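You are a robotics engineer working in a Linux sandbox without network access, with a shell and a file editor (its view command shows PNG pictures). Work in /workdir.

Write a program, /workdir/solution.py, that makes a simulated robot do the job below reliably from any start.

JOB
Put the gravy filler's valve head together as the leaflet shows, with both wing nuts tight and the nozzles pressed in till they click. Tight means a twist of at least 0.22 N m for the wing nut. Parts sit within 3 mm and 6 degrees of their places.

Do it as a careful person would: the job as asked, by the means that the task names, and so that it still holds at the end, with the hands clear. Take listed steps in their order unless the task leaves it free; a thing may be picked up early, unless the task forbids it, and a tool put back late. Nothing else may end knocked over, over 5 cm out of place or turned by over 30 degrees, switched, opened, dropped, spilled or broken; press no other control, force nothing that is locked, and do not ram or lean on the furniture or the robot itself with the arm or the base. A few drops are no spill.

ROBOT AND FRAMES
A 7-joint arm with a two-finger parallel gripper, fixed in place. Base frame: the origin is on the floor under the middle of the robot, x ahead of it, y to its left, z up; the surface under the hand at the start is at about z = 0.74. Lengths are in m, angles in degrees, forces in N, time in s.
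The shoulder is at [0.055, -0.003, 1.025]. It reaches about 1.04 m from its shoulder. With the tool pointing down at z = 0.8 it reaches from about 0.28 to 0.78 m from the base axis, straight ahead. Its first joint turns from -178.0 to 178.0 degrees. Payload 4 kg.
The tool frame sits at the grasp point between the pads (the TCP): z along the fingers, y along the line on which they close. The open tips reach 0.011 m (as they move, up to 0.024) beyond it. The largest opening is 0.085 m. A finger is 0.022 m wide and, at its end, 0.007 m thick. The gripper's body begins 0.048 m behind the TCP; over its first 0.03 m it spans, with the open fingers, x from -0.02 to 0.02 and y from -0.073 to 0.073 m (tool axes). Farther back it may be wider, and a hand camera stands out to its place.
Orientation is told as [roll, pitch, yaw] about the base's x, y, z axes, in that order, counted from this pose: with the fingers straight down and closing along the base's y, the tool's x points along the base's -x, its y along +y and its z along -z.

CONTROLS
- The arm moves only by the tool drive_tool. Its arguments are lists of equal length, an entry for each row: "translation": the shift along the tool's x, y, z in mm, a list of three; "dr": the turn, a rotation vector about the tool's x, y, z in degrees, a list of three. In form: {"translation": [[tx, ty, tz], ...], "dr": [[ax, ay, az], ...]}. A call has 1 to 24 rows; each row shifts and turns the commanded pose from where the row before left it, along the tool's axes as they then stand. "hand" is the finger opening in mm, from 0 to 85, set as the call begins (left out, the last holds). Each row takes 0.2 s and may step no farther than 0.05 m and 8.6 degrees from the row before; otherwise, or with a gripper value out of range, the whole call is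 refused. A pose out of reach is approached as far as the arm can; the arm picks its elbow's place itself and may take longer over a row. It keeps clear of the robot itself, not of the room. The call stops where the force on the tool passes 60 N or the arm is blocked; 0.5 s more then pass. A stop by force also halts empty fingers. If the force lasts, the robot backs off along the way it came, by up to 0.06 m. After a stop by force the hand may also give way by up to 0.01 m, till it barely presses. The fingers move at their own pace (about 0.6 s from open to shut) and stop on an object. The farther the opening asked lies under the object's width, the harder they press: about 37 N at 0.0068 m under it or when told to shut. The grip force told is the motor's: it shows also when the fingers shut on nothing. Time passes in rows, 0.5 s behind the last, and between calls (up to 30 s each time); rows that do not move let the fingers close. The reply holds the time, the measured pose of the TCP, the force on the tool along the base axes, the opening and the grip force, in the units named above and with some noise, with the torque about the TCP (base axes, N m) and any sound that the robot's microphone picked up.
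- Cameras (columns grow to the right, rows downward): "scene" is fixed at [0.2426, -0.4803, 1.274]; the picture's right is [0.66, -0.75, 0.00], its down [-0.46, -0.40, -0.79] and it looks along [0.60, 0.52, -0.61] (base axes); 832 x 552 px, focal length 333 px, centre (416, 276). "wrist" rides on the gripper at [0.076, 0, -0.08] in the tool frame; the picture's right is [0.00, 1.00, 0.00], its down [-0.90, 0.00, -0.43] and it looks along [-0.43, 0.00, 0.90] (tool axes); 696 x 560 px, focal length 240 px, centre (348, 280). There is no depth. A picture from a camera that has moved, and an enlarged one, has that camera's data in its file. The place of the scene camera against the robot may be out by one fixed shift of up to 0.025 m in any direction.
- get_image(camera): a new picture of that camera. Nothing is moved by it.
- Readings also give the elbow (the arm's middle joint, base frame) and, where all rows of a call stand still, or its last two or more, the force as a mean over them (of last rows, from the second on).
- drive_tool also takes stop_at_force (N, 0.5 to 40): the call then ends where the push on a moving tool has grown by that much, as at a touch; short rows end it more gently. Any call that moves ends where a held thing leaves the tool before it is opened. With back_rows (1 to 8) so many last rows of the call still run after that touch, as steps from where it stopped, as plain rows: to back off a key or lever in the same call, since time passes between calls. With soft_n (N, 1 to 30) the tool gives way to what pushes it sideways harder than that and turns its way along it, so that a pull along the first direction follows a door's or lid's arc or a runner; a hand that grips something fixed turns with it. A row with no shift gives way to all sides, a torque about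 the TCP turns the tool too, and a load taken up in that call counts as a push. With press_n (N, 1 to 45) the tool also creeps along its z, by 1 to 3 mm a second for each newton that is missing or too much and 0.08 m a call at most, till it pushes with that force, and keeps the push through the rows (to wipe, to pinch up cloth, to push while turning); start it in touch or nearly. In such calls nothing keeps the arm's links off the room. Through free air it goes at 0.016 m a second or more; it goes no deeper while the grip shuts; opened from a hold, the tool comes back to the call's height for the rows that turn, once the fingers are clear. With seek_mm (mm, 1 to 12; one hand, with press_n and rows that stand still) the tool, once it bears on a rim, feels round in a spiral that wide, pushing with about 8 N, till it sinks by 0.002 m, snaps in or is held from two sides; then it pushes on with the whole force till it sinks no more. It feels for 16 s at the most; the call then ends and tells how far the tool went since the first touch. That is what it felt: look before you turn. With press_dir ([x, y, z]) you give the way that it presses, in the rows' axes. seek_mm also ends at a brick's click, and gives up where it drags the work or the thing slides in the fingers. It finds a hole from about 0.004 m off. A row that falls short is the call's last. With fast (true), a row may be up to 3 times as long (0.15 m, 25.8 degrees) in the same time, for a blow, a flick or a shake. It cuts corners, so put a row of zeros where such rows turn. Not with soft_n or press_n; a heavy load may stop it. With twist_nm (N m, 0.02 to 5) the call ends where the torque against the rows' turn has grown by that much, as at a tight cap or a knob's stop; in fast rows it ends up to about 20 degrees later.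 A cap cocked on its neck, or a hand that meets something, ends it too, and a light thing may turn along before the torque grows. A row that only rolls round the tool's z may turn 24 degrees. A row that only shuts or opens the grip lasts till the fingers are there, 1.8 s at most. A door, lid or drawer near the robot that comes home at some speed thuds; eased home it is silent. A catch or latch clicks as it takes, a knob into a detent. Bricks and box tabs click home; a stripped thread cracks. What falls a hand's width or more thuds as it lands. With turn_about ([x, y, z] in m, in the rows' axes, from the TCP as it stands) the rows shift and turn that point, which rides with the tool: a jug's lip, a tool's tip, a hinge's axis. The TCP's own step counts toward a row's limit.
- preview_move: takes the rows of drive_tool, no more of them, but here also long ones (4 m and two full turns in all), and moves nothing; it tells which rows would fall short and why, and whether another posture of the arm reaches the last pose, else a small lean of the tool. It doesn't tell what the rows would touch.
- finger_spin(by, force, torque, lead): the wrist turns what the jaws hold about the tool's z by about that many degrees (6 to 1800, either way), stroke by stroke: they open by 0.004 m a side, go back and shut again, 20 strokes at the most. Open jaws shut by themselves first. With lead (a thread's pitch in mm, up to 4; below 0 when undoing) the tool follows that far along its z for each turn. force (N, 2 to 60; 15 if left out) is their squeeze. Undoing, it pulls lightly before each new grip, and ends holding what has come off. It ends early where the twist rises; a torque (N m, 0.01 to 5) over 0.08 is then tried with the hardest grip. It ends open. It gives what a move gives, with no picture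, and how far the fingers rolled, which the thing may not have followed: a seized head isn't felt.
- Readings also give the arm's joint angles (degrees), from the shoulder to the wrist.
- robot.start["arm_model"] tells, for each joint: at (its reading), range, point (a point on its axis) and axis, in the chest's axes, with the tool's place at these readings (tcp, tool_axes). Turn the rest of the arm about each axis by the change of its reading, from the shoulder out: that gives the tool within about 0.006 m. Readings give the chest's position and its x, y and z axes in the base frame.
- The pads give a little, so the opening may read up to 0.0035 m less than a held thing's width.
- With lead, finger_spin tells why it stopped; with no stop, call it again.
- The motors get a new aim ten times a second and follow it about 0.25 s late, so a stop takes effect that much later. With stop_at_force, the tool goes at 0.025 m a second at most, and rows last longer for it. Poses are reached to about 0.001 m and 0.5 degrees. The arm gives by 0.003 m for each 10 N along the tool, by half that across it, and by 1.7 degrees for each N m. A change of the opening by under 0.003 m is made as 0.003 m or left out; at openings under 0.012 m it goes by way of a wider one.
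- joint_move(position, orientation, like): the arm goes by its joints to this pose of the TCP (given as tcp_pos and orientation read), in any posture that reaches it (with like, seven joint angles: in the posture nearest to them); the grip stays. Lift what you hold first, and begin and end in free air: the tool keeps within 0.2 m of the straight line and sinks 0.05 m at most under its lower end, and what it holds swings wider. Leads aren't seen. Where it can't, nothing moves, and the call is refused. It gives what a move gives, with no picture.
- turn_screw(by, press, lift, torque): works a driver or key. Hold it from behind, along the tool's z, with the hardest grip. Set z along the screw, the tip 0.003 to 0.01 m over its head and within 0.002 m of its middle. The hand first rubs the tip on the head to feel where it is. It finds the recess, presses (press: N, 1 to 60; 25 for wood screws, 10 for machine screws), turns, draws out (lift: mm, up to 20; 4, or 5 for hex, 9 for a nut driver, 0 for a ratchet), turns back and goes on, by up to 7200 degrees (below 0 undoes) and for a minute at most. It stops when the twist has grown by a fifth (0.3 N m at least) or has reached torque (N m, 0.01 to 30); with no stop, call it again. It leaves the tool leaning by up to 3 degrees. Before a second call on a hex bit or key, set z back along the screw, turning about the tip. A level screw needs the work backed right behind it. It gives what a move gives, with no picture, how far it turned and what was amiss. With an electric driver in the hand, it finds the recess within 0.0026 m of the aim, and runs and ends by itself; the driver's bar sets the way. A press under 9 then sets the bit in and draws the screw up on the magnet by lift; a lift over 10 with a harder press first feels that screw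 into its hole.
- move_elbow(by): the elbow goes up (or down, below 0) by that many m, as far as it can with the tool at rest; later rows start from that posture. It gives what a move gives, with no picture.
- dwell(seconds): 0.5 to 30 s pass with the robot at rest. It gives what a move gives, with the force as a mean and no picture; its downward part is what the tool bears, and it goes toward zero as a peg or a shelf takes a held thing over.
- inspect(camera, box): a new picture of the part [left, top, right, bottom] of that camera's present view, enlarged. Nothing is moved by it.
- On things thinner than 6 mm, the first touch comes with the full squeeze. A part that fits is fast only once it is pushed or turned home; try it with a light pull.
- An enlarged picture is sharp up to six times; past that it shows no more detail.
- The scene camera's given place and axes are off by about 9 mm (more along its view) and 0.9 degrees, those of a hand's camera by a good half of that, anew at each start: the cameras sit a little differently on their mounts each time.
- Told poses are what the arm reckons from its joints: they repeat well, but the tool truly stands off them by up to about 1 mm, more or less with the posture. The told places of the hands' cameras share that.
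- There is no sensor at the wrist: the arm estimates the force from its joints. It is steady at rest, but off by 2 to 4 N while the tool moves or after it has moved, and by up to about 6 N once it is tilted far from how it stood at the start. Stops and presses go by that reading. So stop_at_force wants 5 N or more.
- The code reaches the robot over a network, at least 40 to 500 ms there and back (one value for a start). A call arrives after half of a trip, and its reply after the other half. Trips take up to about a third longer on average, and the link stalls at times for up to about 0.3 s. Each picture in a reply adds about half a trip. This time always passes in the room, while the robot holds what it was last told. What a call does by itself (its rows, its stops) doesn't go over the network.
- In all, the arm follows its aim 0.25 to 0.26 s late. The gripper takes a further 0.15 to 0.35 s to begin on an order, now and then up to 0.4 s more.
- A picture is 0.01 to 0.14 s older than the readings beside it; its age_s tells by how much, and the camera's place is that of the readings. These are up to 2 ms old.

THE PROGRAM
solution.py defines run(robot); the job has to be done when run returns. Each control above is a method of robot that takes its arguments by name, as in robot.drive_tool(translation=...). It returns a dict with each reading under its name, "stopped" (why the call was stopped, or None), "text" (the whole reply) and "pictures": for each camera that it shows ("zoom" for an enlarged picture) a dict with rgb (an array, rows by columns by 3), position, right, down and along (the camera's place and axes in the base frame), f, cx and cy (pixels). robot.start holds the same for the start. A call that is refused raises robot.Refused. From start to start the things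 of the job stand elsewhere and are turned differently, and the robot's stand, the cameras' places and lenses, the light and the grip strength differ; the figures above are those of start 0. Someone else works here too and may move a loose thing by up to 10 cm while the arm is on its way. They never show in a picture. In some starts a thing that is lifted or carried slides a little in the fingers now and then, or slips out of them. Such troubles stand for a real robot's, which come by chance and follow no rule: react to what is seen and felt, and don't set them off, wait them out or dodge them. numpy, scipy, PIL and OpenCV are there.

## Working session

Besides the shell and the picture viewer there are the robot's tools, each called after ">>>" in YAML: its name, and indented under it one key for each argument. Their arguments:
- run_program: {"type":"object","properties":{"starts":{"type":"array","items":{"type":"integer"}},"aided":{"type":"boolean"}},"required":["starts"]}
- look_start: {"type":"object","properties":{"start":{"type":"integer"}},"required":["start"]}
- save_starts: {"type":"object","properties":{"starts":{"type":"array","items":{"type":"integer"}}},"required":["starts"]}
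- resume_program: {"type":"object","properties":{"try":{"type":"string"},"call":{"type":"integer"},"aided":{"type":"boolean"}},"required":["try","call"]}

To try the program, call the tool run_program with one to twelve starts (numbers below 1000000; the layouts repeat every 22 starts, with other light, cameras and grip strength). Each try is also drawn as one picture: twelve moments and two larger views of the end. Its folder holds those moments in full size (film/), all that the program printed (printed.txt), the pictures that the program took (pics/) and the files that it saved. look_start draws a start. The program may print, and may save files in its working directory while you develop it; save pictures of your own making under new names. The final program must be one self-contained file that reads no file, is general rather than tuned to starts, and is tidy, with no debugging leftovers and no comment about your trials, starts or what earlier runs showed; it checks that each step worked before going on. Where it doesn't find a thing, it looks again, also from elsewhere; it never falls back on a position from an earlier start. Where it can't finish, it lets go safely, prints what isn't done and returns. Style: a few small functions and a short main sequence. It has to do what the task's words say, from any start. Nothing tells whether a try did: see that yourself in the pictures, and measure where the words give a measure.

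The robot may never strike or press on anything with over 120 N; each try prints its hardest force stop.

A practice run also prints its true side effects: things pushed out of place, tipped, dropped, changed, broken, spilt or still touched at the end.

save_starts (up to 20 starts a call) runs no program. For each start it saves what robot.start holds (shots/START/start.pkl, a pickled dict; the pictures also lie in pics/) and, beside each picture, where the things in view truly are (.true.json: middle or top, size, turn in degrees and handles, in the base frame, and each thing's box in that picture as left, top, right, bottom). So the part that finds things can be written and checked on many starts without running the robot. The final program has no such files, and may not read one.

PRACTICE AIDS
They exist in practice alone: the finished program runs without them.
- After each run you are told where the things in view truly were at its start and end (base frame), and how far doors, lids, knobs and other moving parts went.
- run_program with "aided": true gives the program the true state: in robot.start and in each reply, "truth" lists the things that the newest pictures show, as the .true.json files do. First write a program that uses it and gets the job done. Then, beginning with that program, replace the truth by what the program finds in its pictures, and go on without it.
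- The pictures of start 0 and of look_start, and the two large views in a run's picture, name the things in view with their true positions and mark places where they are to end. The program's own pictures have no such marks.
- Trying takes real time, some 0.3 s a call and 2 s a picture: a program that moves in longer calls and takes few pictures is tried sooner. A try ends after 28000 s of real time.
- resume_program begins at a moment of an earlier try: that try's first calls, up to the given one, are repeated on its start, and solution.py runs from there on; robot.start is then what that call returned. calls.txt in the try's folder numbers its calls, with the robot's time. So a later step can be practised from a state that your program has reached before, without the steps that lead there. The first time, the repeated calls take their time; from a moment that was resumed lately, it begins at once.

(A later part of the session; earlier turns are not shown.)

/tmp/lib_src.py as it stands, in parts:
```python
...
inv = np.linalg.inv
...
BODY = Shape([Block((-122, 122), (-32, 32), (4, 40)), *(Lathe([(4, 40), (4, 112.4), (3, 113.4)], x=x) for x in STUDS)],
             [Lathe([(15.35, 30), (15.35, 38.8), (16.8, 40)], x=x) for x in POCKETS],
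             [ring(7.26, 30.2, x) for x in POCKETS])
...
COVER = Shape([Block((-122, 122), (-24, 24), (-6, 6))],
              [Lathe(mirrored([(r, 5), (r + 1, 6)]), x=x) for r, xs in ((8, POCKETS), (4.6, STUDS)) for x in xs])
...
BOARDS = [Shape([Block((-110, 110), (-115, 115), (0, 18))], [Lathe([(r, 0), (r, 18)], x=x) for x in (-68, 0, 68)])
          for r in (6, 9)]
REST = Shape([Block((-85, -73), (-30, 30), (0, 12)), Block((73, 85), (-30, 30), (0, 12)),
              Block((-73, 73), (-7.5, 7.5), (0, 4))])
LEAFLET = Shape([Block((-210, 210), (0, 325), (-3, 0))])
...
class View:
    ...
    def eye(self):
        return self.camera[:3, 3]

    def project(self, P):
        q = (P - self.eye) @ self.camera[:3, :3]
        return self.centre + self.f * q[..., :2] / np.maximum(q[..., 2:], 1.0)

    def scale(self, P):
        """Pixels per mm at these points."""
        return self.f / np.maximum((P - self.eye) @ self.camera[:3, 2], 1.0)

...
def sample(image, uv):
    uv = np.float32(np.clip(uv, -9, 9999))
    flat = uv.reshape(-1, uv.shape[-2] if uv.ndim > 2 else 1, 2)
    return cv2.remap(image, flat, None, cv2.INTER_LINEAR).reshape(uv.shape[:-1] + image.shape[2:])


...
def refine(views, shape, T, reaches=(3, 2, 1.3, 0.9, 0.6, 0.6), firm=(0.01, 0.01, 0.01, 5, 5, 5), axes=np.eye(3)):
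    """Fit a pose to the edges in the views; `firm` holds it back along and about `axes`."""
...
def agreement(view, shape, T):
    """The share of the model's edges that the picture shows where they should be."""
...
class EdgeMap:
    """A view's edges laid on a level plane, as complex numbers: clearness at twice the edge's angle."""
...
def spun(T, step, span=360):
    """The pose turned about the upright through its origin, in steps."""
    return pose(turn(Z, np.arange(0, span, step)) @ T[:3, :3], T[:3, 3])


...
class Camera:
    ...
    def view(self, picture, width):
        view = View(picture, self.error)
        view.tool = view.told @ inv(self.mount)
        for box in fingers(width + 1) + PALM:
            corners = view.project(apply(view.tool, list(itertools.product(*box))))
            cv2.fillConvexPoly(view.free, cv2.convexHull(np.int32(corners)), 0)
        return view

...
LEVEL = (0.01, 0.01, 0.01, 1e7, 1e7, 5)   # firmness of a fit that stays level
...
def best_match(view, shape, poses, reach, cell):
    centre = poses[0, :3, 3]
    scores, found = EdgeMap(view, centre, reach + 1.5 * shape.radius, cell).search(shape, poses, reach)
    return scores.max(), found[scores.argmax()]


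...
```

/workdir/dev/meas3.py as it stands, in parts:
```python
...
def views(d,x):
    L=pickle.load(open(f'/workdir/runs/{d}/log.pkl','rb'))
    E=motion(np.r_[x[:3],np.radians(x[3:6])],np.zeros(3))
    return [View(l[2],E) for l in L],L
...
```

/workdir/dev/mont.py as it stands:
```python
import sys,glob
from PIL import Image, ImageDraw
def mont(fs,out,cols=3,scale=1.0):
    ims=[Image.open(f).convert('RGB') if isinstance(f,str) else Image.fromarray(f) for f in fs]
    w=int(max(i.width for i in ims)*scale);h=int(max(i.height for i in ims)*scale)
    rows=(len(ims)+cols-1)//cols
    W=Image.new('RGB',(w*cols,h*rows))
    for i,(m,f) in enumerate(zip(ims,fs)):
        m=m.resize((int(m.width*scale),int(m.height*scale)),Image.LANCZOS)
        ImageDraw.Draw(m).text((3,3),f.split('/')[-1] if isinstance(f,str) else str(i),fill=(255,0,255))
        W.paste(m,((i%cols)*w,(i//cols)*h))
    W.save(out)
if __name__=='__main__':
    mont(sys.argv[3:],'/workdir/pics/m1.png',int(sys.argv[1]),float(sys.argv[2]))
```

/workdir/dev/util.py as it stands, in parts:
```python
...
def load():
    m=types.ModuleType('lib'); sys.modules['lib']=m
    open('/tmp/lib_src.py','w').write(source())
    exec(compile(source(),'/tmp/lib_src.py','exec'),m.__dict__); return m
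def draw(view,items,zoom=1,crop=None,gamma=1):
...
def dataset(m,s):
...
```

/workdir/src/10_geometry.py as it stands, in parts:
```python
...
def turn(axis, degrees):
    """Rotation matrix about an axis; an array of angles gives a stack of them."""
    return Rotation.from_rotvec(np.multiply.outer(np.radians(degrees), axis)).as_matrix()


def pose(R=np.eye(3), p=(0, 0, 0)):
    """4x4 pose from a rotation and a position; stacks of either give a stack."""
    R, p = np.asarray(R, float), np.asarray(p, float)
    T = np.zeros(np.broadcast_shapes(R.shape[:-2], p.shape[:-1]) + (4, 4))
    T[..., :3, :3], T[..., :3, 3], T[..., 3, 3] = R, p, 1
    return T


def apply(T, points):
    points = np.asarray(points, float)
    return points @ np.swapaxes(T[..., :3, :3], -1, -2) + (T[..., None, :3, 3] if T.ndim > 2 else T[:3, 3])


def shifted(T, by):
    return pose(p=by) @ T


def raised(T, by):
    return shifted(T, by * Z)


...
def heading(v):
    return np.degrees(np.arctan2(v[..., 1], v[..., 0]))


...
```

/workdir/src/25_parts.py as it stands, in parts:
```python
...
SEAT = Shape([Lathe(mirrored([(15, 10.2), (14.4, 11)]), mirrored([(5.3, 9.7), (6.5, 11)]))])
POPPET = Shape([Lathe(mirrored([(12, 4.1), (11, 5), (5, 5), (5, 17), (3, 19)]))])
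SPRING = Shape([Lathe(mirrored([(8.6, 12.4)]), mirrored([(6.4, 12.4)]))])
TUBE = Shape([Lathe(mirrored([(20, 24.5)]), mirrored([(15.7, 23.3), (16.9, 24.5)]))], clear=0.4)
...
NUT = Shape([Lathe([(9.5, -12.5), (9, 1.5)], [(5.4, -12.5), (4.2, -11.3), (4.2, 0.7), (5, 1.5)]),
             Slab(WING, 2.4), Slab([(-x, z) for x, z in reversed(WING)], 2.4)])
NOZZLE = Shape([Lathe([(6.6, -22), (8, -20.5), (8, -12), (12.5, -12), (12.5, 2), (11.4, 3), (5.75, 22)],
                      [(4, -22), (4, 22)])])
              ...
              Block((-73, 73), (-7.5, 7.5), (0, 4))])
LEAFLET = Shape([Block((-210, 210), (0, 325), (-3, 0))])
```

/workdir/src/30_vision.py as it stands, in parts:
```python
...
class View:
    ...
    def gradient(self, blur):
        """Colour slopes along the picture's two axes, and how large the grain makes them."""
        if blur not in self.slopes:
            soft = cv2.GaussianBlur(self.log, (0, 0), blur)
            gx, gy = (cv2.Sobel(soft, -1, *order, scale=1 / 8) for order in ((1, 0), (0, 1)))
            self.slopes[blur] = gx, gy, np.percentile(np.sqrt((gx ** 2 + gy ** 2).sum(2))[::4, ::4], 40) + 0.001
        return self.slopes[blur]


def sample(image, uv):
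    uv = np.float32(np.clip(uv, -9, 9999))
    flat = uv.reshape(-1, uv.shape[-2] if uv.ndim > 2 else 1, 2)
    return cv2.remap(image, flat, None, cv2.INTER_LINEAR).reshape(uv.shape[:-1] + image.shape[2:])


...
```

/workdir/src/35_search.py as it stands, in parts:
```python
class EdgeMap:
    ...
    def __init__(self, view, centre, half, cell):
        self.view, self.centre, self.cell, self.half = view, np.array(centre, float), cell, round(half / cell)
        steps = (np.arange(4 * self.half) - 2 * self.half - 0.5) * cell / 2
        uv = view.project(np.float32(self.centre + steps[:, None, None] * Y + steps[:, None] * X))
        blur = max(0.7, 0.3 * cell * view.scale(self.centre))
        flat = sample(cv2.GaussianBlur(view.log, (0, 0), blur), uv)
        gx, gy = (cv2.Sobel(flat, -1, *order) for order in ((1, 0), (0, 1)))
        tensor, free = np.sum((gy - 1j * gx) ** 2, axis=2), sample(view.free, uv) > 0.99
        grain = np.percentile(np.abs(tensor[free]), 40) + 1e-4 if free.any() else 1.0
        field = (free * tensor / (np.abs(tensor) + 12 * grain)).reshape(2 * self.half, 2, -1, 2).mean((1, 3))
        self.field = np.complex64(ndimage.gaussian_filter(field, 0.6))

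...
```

View /workdir/pics/m1.png

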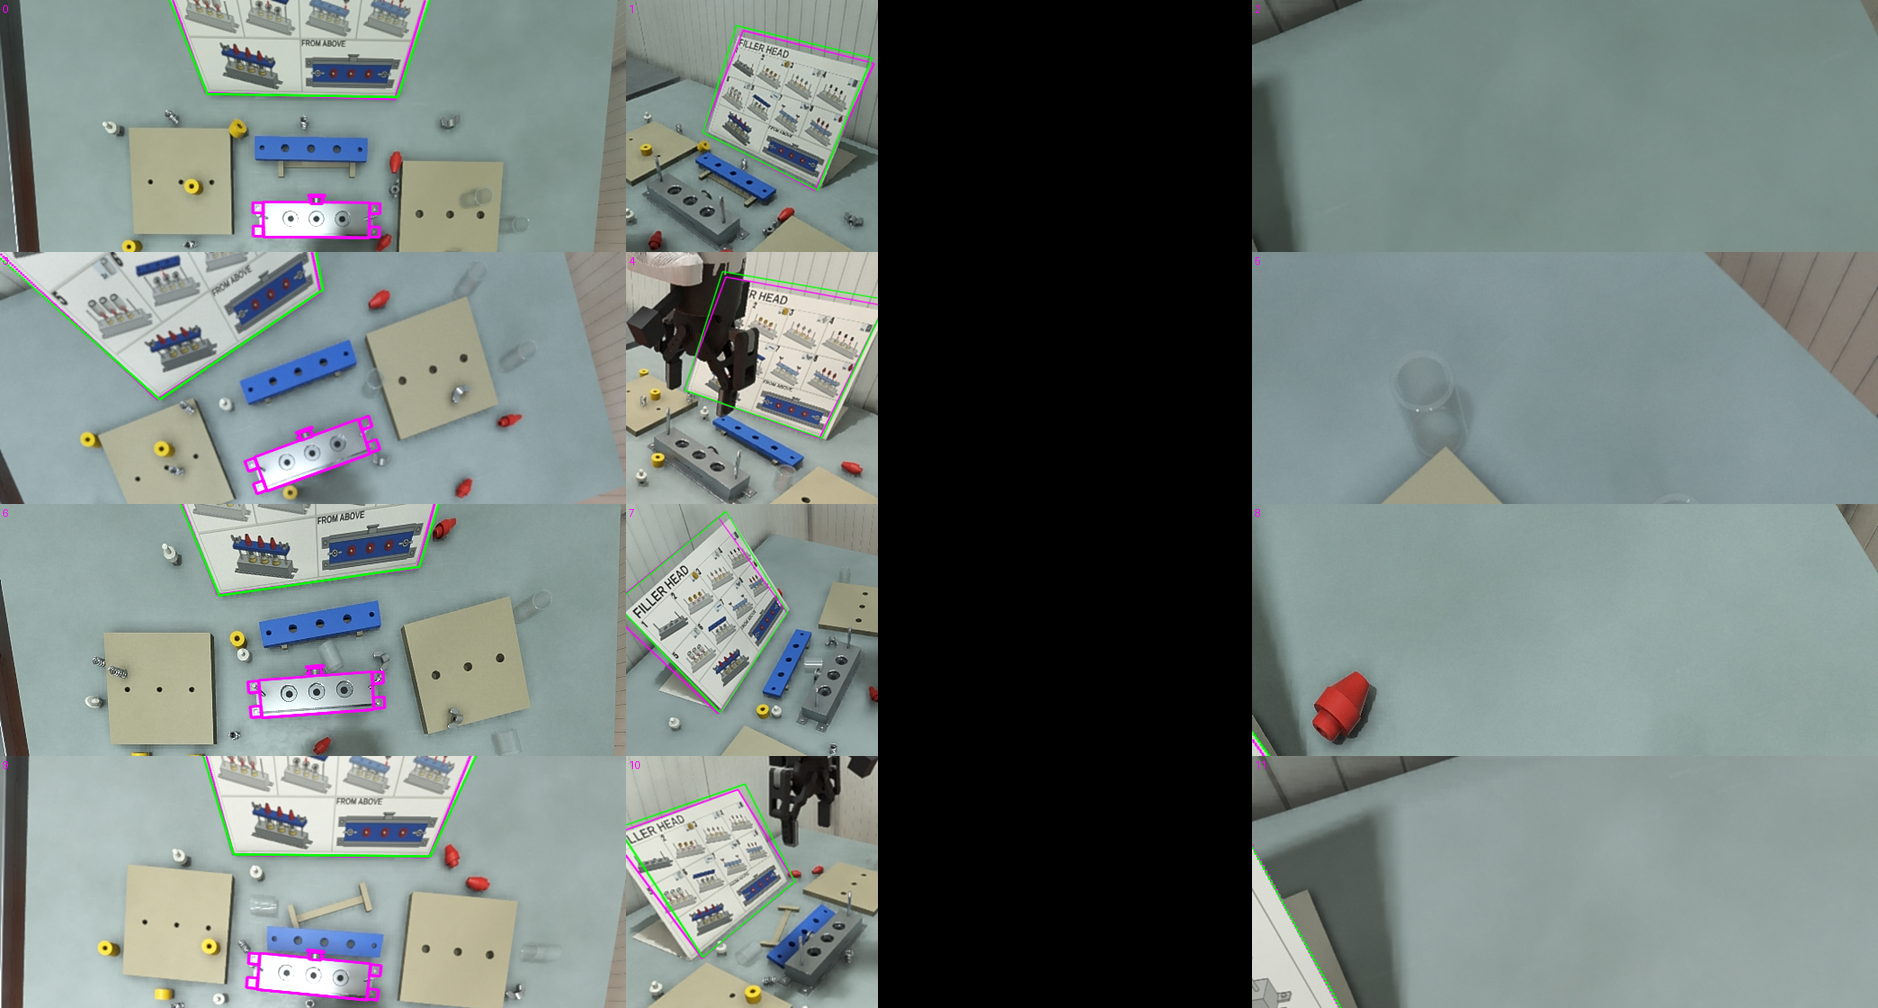

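```bash
cd /workdir && sed -i 's/Block((-210, 210), (0, 325), (-3, 0))/Block((-210, 210), (0, 300), (-3, 0))/' src/25_parts.py && cat > src/40_things.py <<'E'


# ---------------------------------------------------------------- telling the parts apart

PLAIN, YELLOW, RED, BLUE, GAUDY = range(5)


@dataclass(eq=False)
class Kind:
    """A kind of part: its colour, and the tilts about its x at which it rests or may lean."""
    name: str
    shape: Shape
    hue: int
    rests: tuple
    leans: tuple = ()
    round: bool = True

    def postures(self, tilts):
        """Its poses on a level top at the origin, turned every way."""
        found = []
        for tilt in tilts:
            T = pose(turn(X, tilt))
            T = raised(T, -apply(T, self.shape.points)[:, 2].min())
            found.append(T[None] if tilt == 0 and self.round else spun(T, 15))
        return np.concatenate(found)


@dataclass(eq=False)
class Thing:
    shape: Shape
    T: np.ndarray
    kind: Kind = None
    score: float = 1.0

    @property
    def p(self):
        return self.T[:3, 3]


SEATS = Kind("valve seat", SEAT, YELLOW, (0, 90), (22, 45, 68))
POPPETS = Kind("poppet", POPPET, PLAIN, (0, 62), (30, 90))
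SPRINGS = Kind("spring", SPRING, PLAIN, (0, 90), (30, 60))
TUBES = Kind("sight tube", TUBE, PLAIN, (0, 90), (22, 45, 68))
NUTS = Kind("wing nut", NUT, PLAIN, (0, 90), (35, 65, 115), round=False)
NOZZLES = Kind("nozzle", NOZZLE, RED, (0, 90), (30, 65, 110, 180))
SMALL_PARTS = SEATS, POPPETS, SPRINGS, TUBES, NUTS, NOZZLES


def hues(log):
    """The colour class of each pixel."""
    warm, green = log[..., 0] - log[..., 1], log[..., 1] - log[..., 2]
    return np.select([(warm > 0.5) & (green < 0.3), (warm < 0.35) & (green > 0.55), green < -0.35, warm > 0.35],
                     [RED, YELLOW, BLUE, GAUDY], PLAIN)
E
cat > dev/t_clut.py <<'E'
import sys; sys.path.insert(0,'/workdir/dev')
from util import *
m=load(); globals().update({k:v for k,v in m.__dict__.items() if not k.startswith('__')})
ims=[]
for s,k in ((9,(8,9,12)),(5,(6,7,11)),(14,(7,8,9))):
    D=dataset(m,s)
    for i in k:
        v=D['view'](D['idx']('survey')[i])
        ray=v.camera[:3,:3]@np.r_[(np.array([348,280])-v.centre)/v.f,1]; c=v.eye+ray*(755-v.eye[2])/ray[2]
        E=EdgeMap(v,c,200,1.25); g=lambda a:ndimage.gaussian_filter(a,6)
        cl=g(abs(E.field))-abs(g(E.field))
        st=(np.arange(320)-160)*1.25; P=c+st[:,None,None]*Y+st[:,None]*X
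        rgb=sample(v.rgb,v.project(P)); h=hues(np.log(rgb+20.))
        ims+=[rgb,np.uint8(np.array([[0,0,0],[255,255,0],[255,0,0],[0,0,255],[0,255,0]])[h]*0.4+0.6*255*abs(E.field)[...,None]),cv2.applyColorMap(np.uint8(np.clip(cl*1000,0,255)),cv2.COLORMAP_JET)[...,::-1].copy()]
mont(ims,'pics/m1.png',6,1)
E
python3 dev/t_clut.py
```

```text
(no output)
```

View /workdir/pics/m1.png

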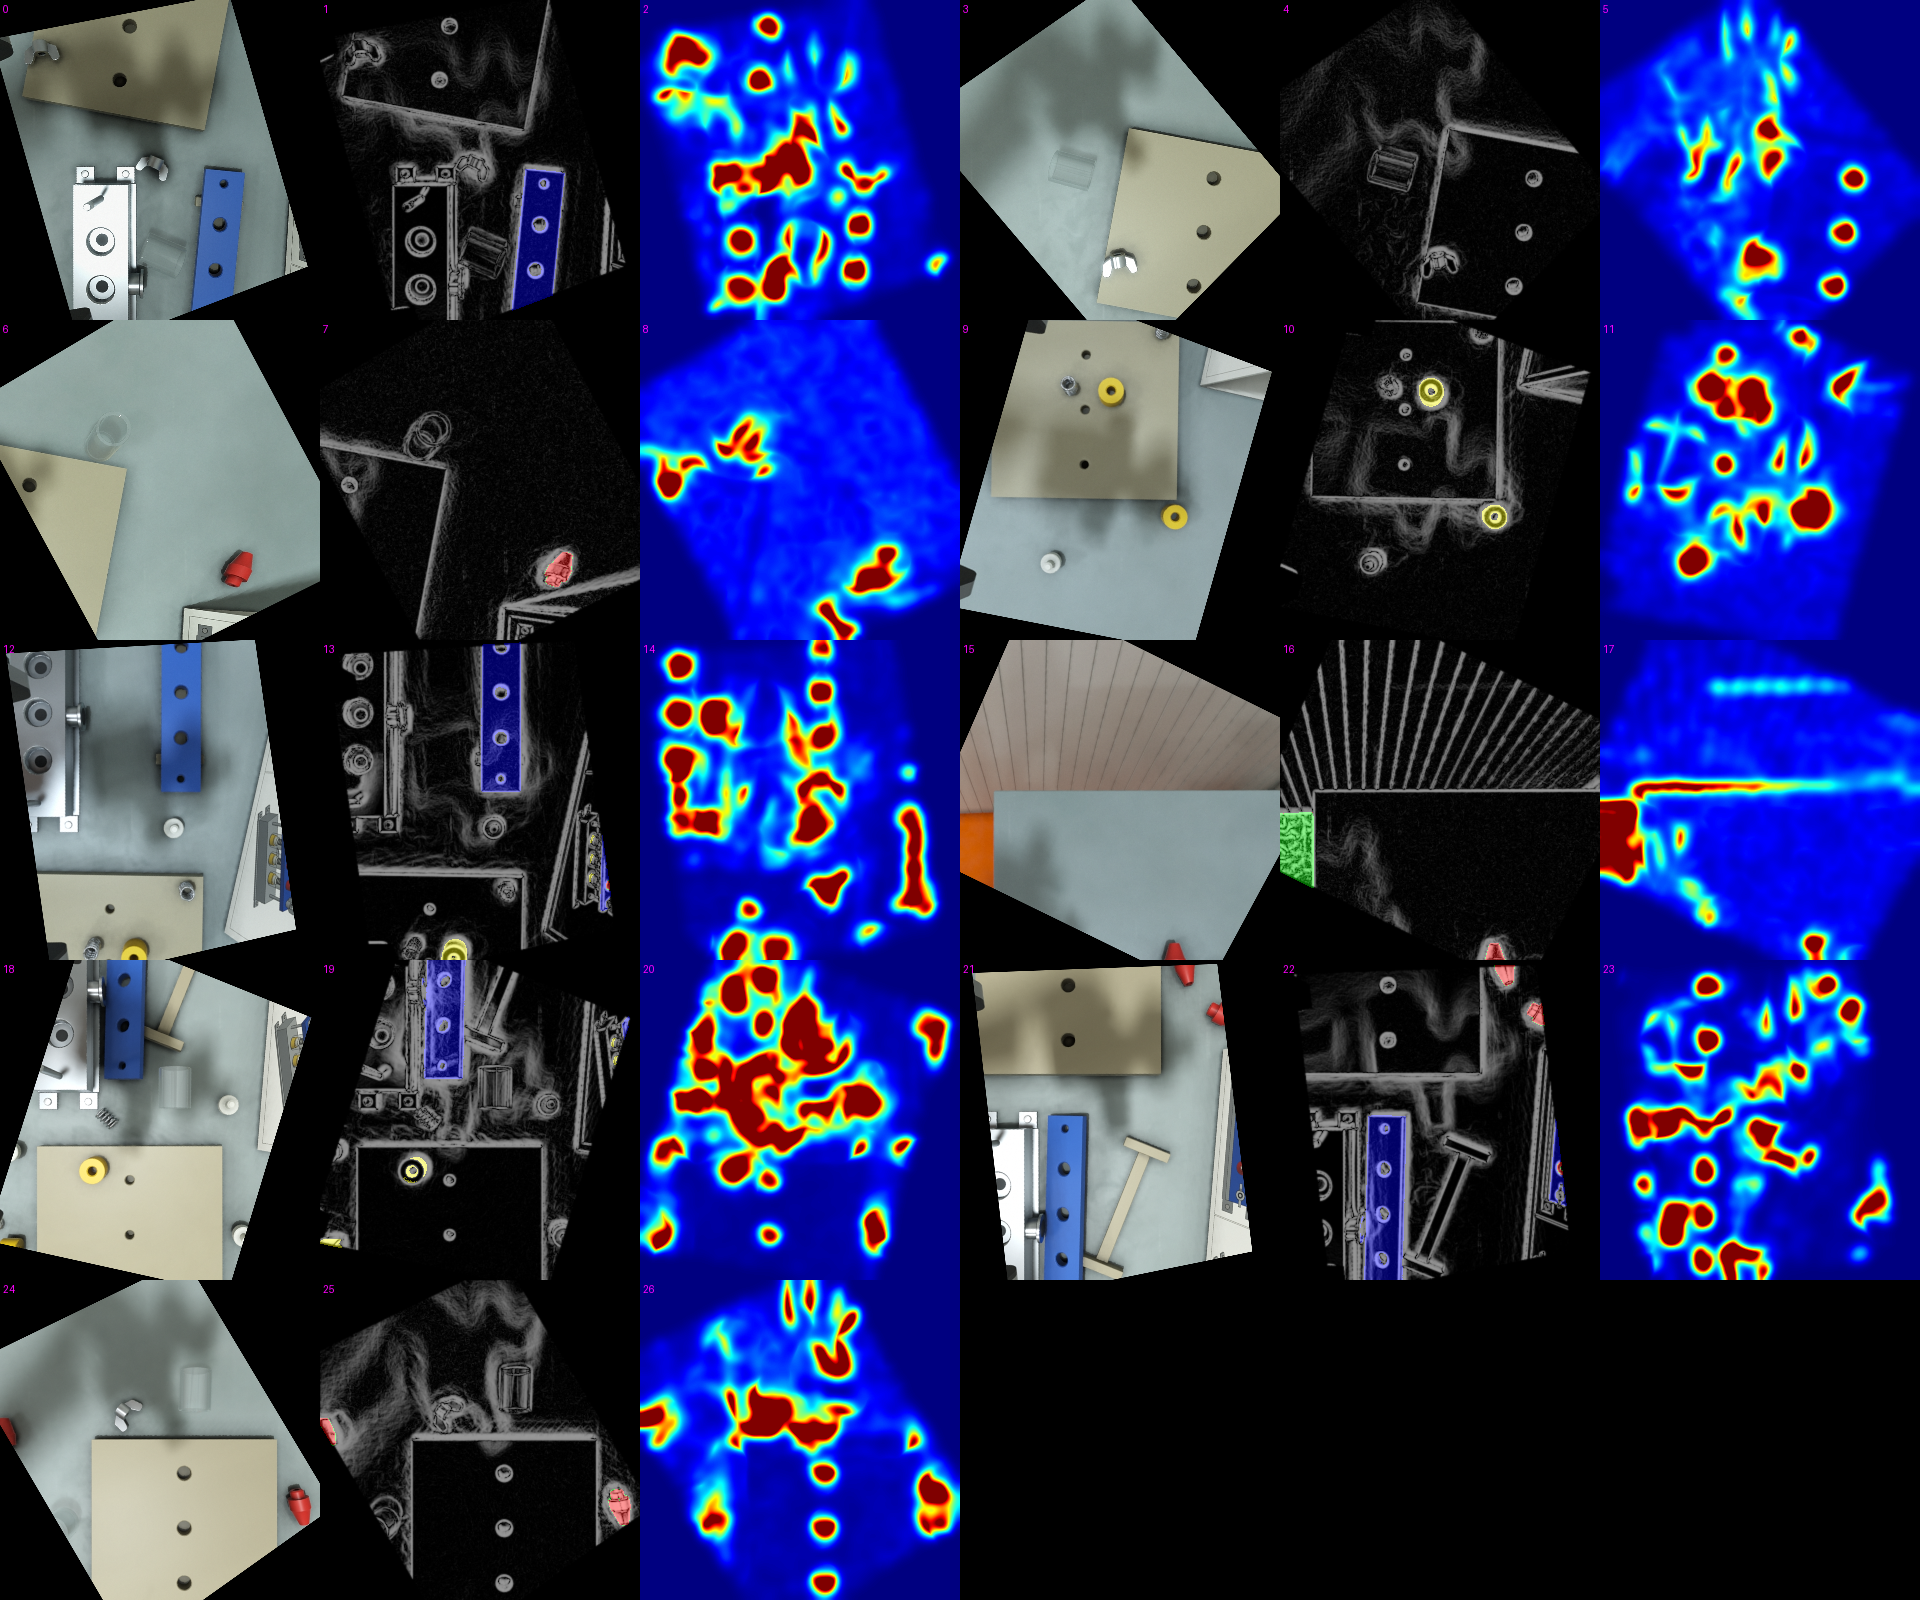

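```bash
cd /workdir && python3 - <<'E'
s=open('src/30_vision.py').read()
s=s.replace('''            soft = cv2.GaussianBlur(self.log, (0, 0), blur)
            gx, gy = (cv2.Sobel(soft, -1, *order, scale=1 / 8) for order in ((1, 0), (0, 1)))
''','''            gx, gy = sharp_slopes(cv2.GaussianBlur(self.log, (0, 0), blur), round(4 * blur))
''')
s=s.replace('''def sample(image, uv):''','''def sharp_slopes(image, stride):
    """An image's slopes along its two axes, less the broad ones that soft shadows make."""
    slopes = [cv2.Sobel(image, -1, *order, scale=1 / 8) for order in ((1, 0), (0, 1))]
    broad = [cv2.medianBlur(g[stride // 2::stride, stride // 2::stride], 5) for g in slopes]
    return [g - cv2.resize(b, g.shape[1::-1]) for g, b in zip(slopes, broad)]


def sample(image, uv):''')
open('src/30_vision.py','w').write(s)
s=open('src/35_search.py').read()
s=s.replace('''        flat = sample(cv2.GaussianBlur(view.log, (0, 0), blur), uv)
        gx, gy = (cv2.Sobel(flat, -1, *order) for order in ((1, 0), (0, 1)))
''','''        gx, gy = sharp_slopes(sample(cv2.GaussianBlur(view.log, (0, 0), blur), uv), 4)
''').replace('+ 1e-4 if free.any()','+ 1.5e-6 if free.any()')
open('src/35_search.py','w').write(s)
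s=open('src/40_things.py').read()
s=s.replace('green > 0.55','green > 0.42');open('src/40_things.py','w').write(s)
E
python3 dev/t_clut.py
```

```text
(no output)
```

View /workdir/pics/m1.png

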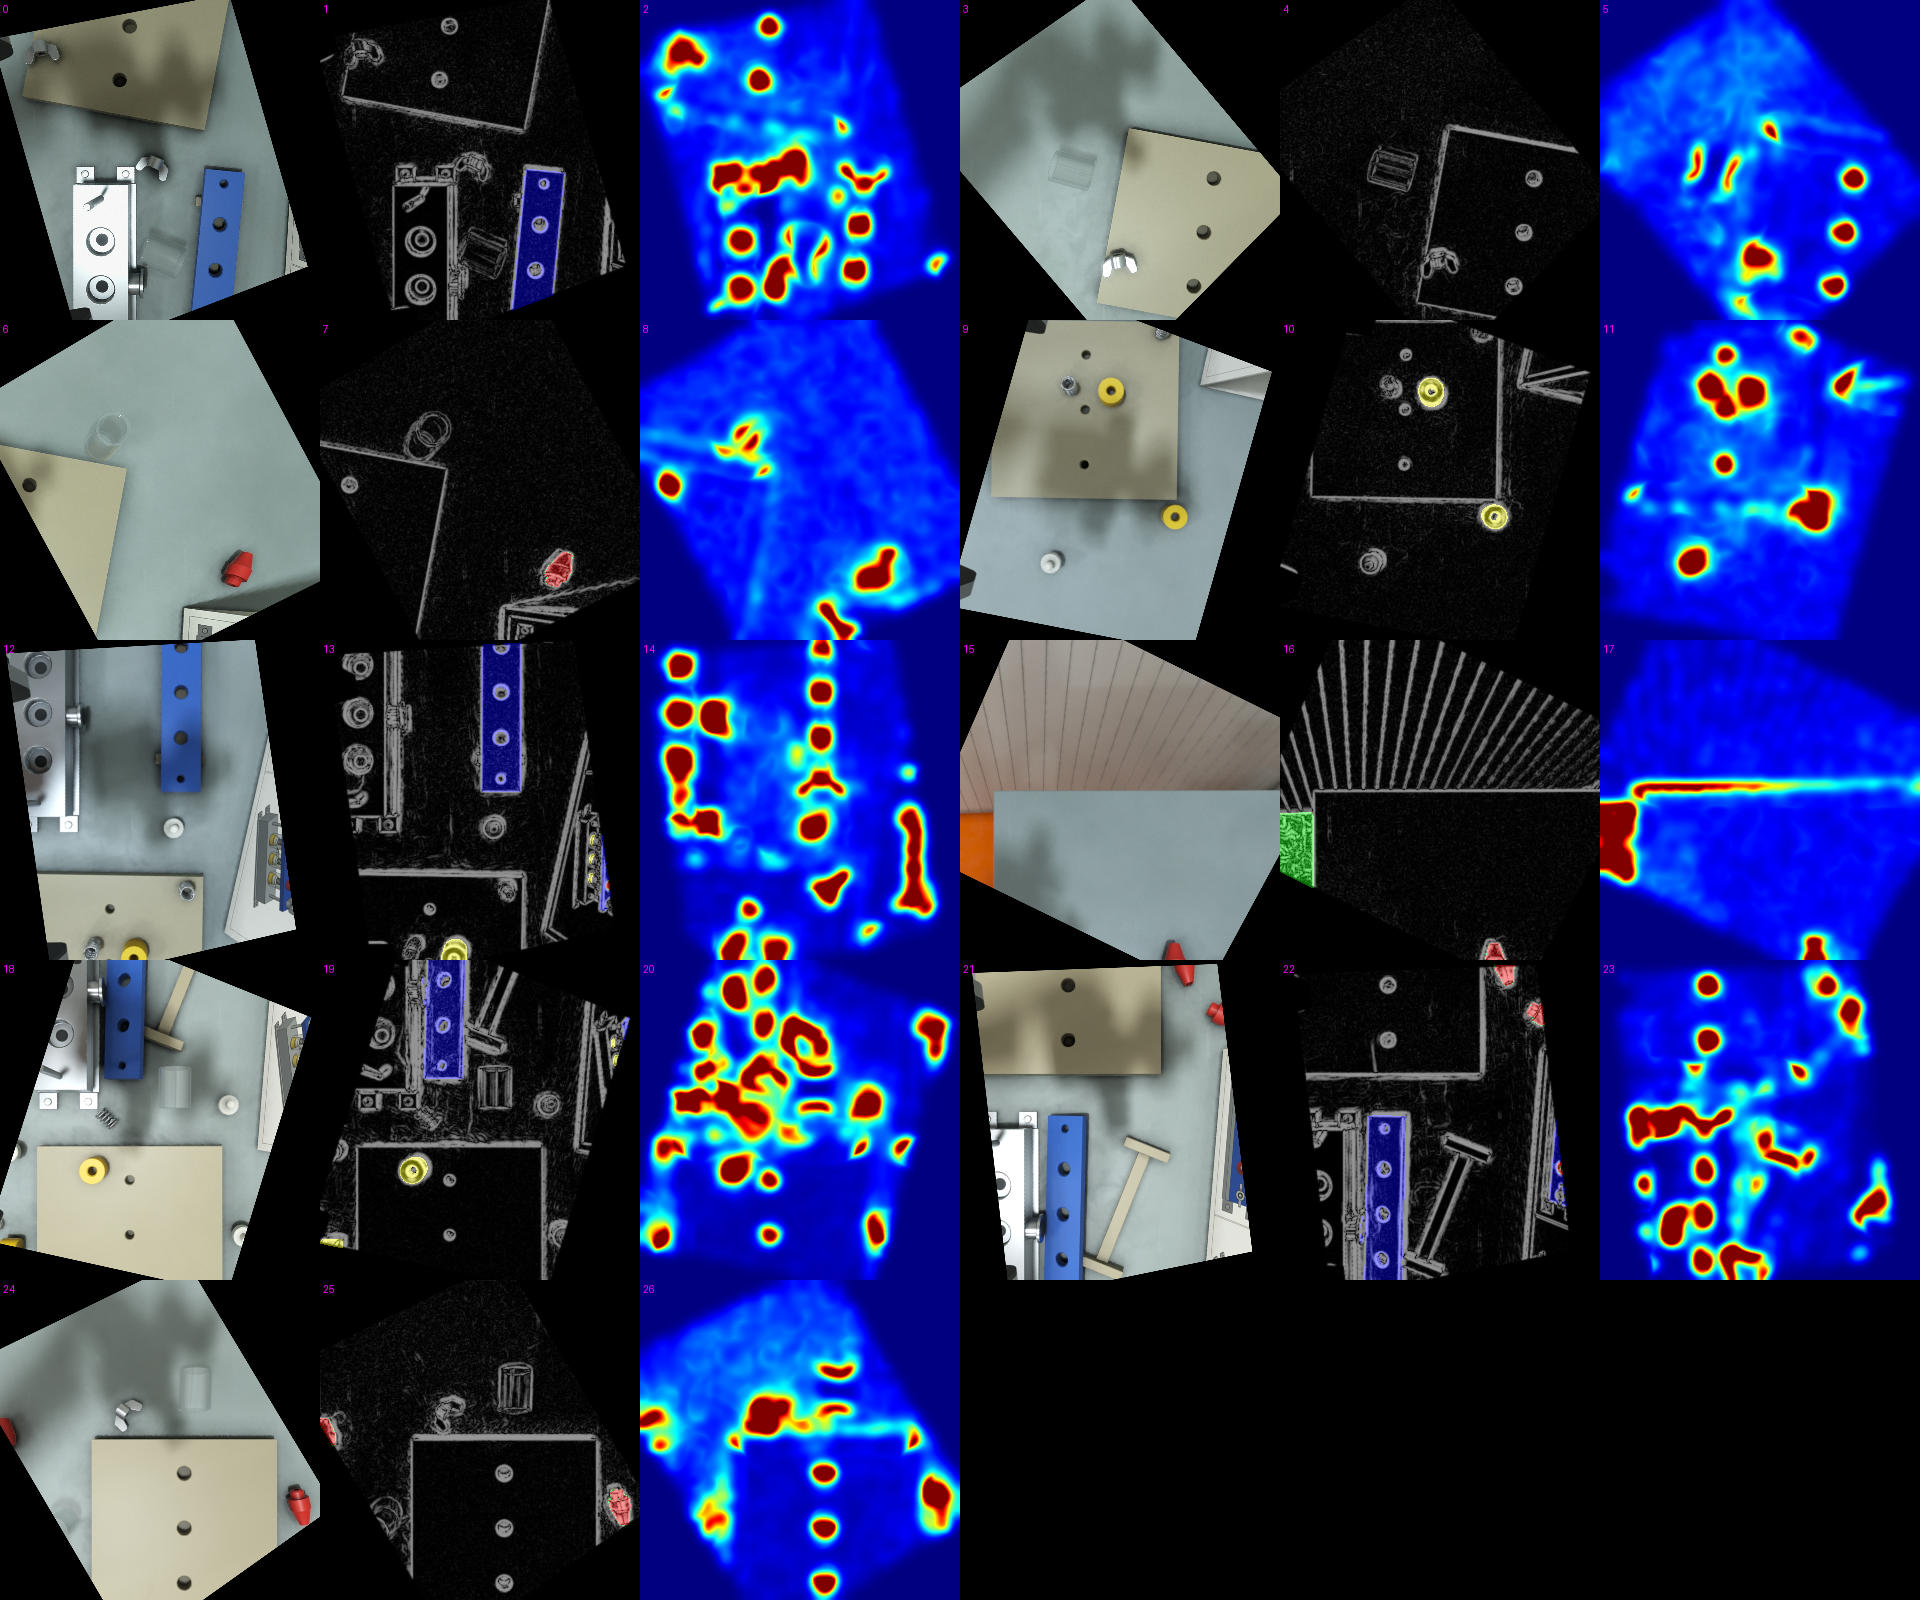

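```bash
cd /workdir && cat >> src/40_things.py <<'E'


class Relief:
    """The heights of the table and of these things over a 1 mm grid, with the things widened by `margin`."""

    def __init__(self, table, things, margin=1):
        points = np.concatenate([apply(thing.T, thing.shape.cloud) for thing in things])
        self.corner = points[:, :2].min(0) - margin - 2
        self.map = np.full(np.int32(points[:, :2].max(0) + margin + 4 - self.corner), table, np.float32)
        np.maximum.at(self.map, self.cells(points), np.float32(points[:, 2]))
        self.map = cv2.dilate(self.map, cv2.getStructuringElement(cv2.MORPH_ELLIPSE, (2 * margin + 1,) * 2))

    def cells(self, P):
        return tuple(np.clip(P[..., i] - self.corner[i] + 0.5, 0, self.map.shape[i] - 1).astype(np.int32) for i in (0, 1))

    def height(self, P):
        return self.map[self.cells(P)]

    def headroom(self, P):
        """How far the lowest of each set of points lies above the relief."""
        return (P[..., 2] - self.height(P)).min(-1)


def silhouette(view, shape, T, grow=0.0):
    """A mask of the pixels that a shape's solids cover."""
    mask = np.zeros(view.free.shape, np.uint8)
    for solid in shape.solids:
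        hull = cv2.convexHull(np.int32(view.project(apply(T, np.concatenate([p for p, _ in solid.edges]))).round()))
        cv2.fillConvexPoly(mask, hull, 1)
        cv2.polylines(mask, [hull], True, 1, 1 + round(2 * grow * view.scale(T[:3, 3])))
    return mask > 0


def hide(views, things, grow=1.0):
    """Take what these things cover out of the views."""
    for view, thing in itertools.product(views, things):
        view.free[silhouette(view, thing.shape, thing.T, grow)] = 0


def likeness(views, kind, T):
    """How well the views show such a part at this pose, by its edges and its colour."""
    scores = []
    for view in views:
        inner = view.project(apply(T, 0.8 * kind.shape.points))
        colour = np.mean(hues(sample(view.log, inner)) == kind.hue)
        scores.append(agreement(view, kind.shape, T) * min(1, colour / 0.6))
    return float(np.mean(scores))


def supported(ground, eye, T, table):
    """A pose found at the table's level, slid along its ray onto each top that it could lie on."""
    ups = np.array([0, 18, 26, 40])
    poses = shifted(T, np.outer(ups, (eye - T[:3, 3]) / (eye[2] - T[2, 3])))
    return poses[np.abs(ground.height(poses[:, :3, 3]) - table - ups) < 7]
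E
cat > dev/t_furn.py <<'E'
import sys; sys.path.insert(0,'/workdir/dev')
from util import *
m=load(); globals().update({k:v for k,v in m.__dict__.items() if not k.startswith('__')})
def sweep(view,shape,body,T,us,vs,span,reach,cell):
    poses=body@spun(pose(turn(Z,-span))@T,2.5,2*span+1)
    return [best_match(view,shape,shifted(poses,body[:3,:2]@(u,v)),reach,cell) for u in us for v in vs]
ims=[]
for s in (0,1,2,3,4,5,8,9,10,11,12,14,19,21):
    D=dataset(m,s); body=D['body']; t=time.time()
    if body[:3,1]@body[:3,3]<0: body=body@pose(turn(Z,180))
    v=D['view'](D['idx']('over')[0]); V=[D['view'](i) for i in D['idx']('survey')]
    top=lambda L:max(L,key=lambda x:x[0])
    out=[]; sc=[]
    hide(V+[v],[Thing(BODY,body)])
    def find(shape,T,us,vs,span,firm=LEVEL):
        a,T=top(sweep(v,shape,body,T,us,vs,span,90,2.5)); T=refine([v],shape,T,(5,3,2),firm); T=refine(V+[v],shape,T,(3,2,1.3,0.9),firm)
        out.append((shape,T)); sc.append((round(a,2),round(agreement(v,shape,T),2),(inv(body)@T)[:3,3].round(1).tolist(),round(heading((inv(body)@T)[:3,0])))); return Thing(shape,T)
    th=find(LEAFLET,pose(turn(X,60),(0,0,4.5)),(-80,80),(260,),25); hide(V+[v],[th])
    th=find(COVER,pose(p=(0,0,18)),(0,),(140,),40,(0.01,0.01,0.01,5,5,5)); hide(V+[v],[th],1.5)
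    find(BOARDS[0],pose(),(-300,),(60,),30); find(BOARDS[1],pose(),(300,),(60,),30)
    w=min(V,key=lambda w:np.linalg.norm(w.project(apply(body,[0,130,0]))-[348,280])); v0=v; v=w
    find(REST,pose(),(0,),(130,),30)
    print(s,sc,round(time.time()-t,1))
    ims.append(draw(v0,out,1.5)[:480,150:900])
mont(ims,'pics/m1.png',3,0.85)
E
python3 dev/t_furn.py
```

```text
0 [(np.float64(0.31), 0.61, [-25.7, 267.9, 10.2], -1), (np.float64(0.83), 0.86, [-13.0, 151.1, 17.9], -1), (np.float64(0.88), 0.86, [-300.2, 79.8, -0.2], 0), (np.float64(0.83), 0.86, [298.1, 13.3, -0.6], 0), (np.float64(0.31), 0.7, [2.5, 125.3, 7.3], 0)] 1.5
1 [(np.float64(0.26), 0.93, [-48.9, 238.7, 5.7], -3), (np.float64(0.78), 0.84, [14.5, 150.2, 17.6], -8), (np.float64(0.78), 0.81, [-300.7, 79.8, 0.8], 0), (np.float64(0.74), 0.81, [319.6, 93.1, -0.6], 4), (np.float64(0.26), 0.57, [59.4, 165.7, -12.7], -8)] 1.5
2 [(np.float64(0.28), 0.92, [-28.1, 234.6, 4.2], 2), (np.float64(0.79), 0.78, [0.5, 124.5, 16.5], 0), (np.float64(0.78), 0.78, [-295.2, 63.8, -0.9], -2), (np.float64(0.83), 0.83, [300.0, 79.6, -0.6], 0), (np.float64(0.27), 0.51, [42.1, 144.6, -2.7], 0)] 1.3
3 [(np.float64(0.3), 0.69, [25.0, 252.8, -7.1], 0), (np.float64(0.8), 0.86, [9.9, 167.3, 18.4], -16), (np.float64(0.86), 0.87, [-300.1, 80.2, -0.5], 0), (np.float64(0.83), 0.87, [299.9, 80.3, -0.5], 0), (np.float64(0.25), 0.28, [57.9, 45.6, -6.2], 0)] 1.4
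4 [(np.float64(0.23), 0.46, [4.0, 257.2, 1.9], 0), (np.float64(0.73), 0.8, [20.0, 126.2, 17.9], 1), (np.float64(0.76), 0.78, [-299.9, 80.0, -0.0], 0), (np.float64(0.81), 0.86, [299.7, 80.1, -0.3], 0), (np.float64(0.22), 0.48, [61.3, 147.6, -12.4], 1)] 1.5
5 [(np.float64(0.37), 0.96, [-66.9, 271.2, 5.8], 13), (np.float64(0.82), 0.73, [29.7, 169.0, 17.7], 0), (np.float64(0.81), 0.76, [-305.4, 79.8, 0.2], 1), (np.float64(0.82), 0.81, [300.2, 80.4, -0.4], 0), (np.float64(0.33), 0.21, [-57.3, 46.9, 1.5], 0)] 1.5
8 [(np.float64(0.3), 0.94, [83.5, 236.5, 5.6], 0), (np.float64(0.8), 0.82, [-8.6, 124.3, 18.0], 0), (np.float64(0.76), 0.75, [-293.8, 83.1, 0.0], 3), (np.float64(0.78), 0.82, [301.8, 89.6, -0.0], 0), (np.float64(0.23), 0.19, [18.9, 45.4, 6.3], -3)] 1.5
9 [(np.float64(0.31), 0.91, [19.7, 231.6, 4.1], 3), (np.float64(0.79), 0.79, [16.9, 137.4, 17.6], 6), (np.float64(0.83), 0.85, [-328.4, 32.3, 0.0], -4), (np.float64(0.77), 0.88, [318.0, 32.1, -0.7], 11), (np.float64(0.26), 0.24, [-58.2, 46.8, -4.8], 0)] 1.4
10 [(np.float64(0.3), 0.94, [-72.0, 263.4, 5.4], -6), (np.float64(0.81), 0.8, [8.8, 159.3, 17.5], 5), (np.float64(0.85), 0.81, [-300.0, 79.7, -0.2], 0), (np.float64(0.83), 0.85, [299.9, 80.1, -0.2], 0), (np.float64(0.24), 0.25, [58.0, 44.9, -7.4], 0)] 1.4
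11 [(np.float64(0.3), 0.75, [39.0, 265.2, 3.7], -6), (np.float64(0.84), 0.81, [-0.2, 125.1, 17.6], 0), (np.float64(0.86), 0.85, [-300.3, 80.3, 0.4], 0), (np.float64(0.83), 0.81, [300.3, 80.6, -1.1], 0), (np.float64(0.28), 0.24, [58.2, 45.9, -5.3], 0)] 1.3
12 [(np.float64(0.24), 0.48, [9.9, 292.1, 1.7], 2), (np.float64(0.78), 0.8, [0.1, 125.1, 17.3], 0), (np.float64(0.76), 0.73, [-332.3, 97.2, -0.4], 4), (np.float64(0.82), 0.84, [300.2, 80.4, -0.7], 0), (np.float64(0.3), 0.54, [41.9, 145.5, -11.6], 0)] 1.4
14 [(np.float64(0.3), 0.68, [5.7, 259.0, 5.3], 5), (np.float64(0.69), 0.84, [16.1, 75.0, 13.1], 1), (np.float64(0.89), 0.86, [-300.0, 80.1, -0.1], 0), (np.float64(0.87), 0.88, [300.2, 80.1, -0.5], 0), (np.float64(0.69), 0.66, [21.7, 148.8, 3.2], 22)] 1.4
19 [(np.float64(0.29), 0.95, [87.8, 266.7, 5.6], 2), (np.float64(0.76), 0.82, [21.4, 137.5, 18.5], -3), (np.float64(0.78), 0.79, [-293.9, 90.0, -0.3], 0), (np.float64(0.77), 0.88, [299.9, 80.2, -0.5], 0), (np.float64(0.25), 0.53, [64.0, 155.7, -3.4], -4)] 1.4
21 [(np.float64(0.28), 0.87, [43.8, 258.5, 5.1], 2), (np.float64(0.72), 0.75, [-18.2, 119.8, 17.5], -9), (np.float64(0.75), 0.74, [-286.8, 95.7, -0.3], 0), (np.float64(0.76), 0.77, [300.0, 80.2, -0.5], 0), (np.float64(0.27), 0.51, [24.6, 133.1, -8.5], -9)] 1.5
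```

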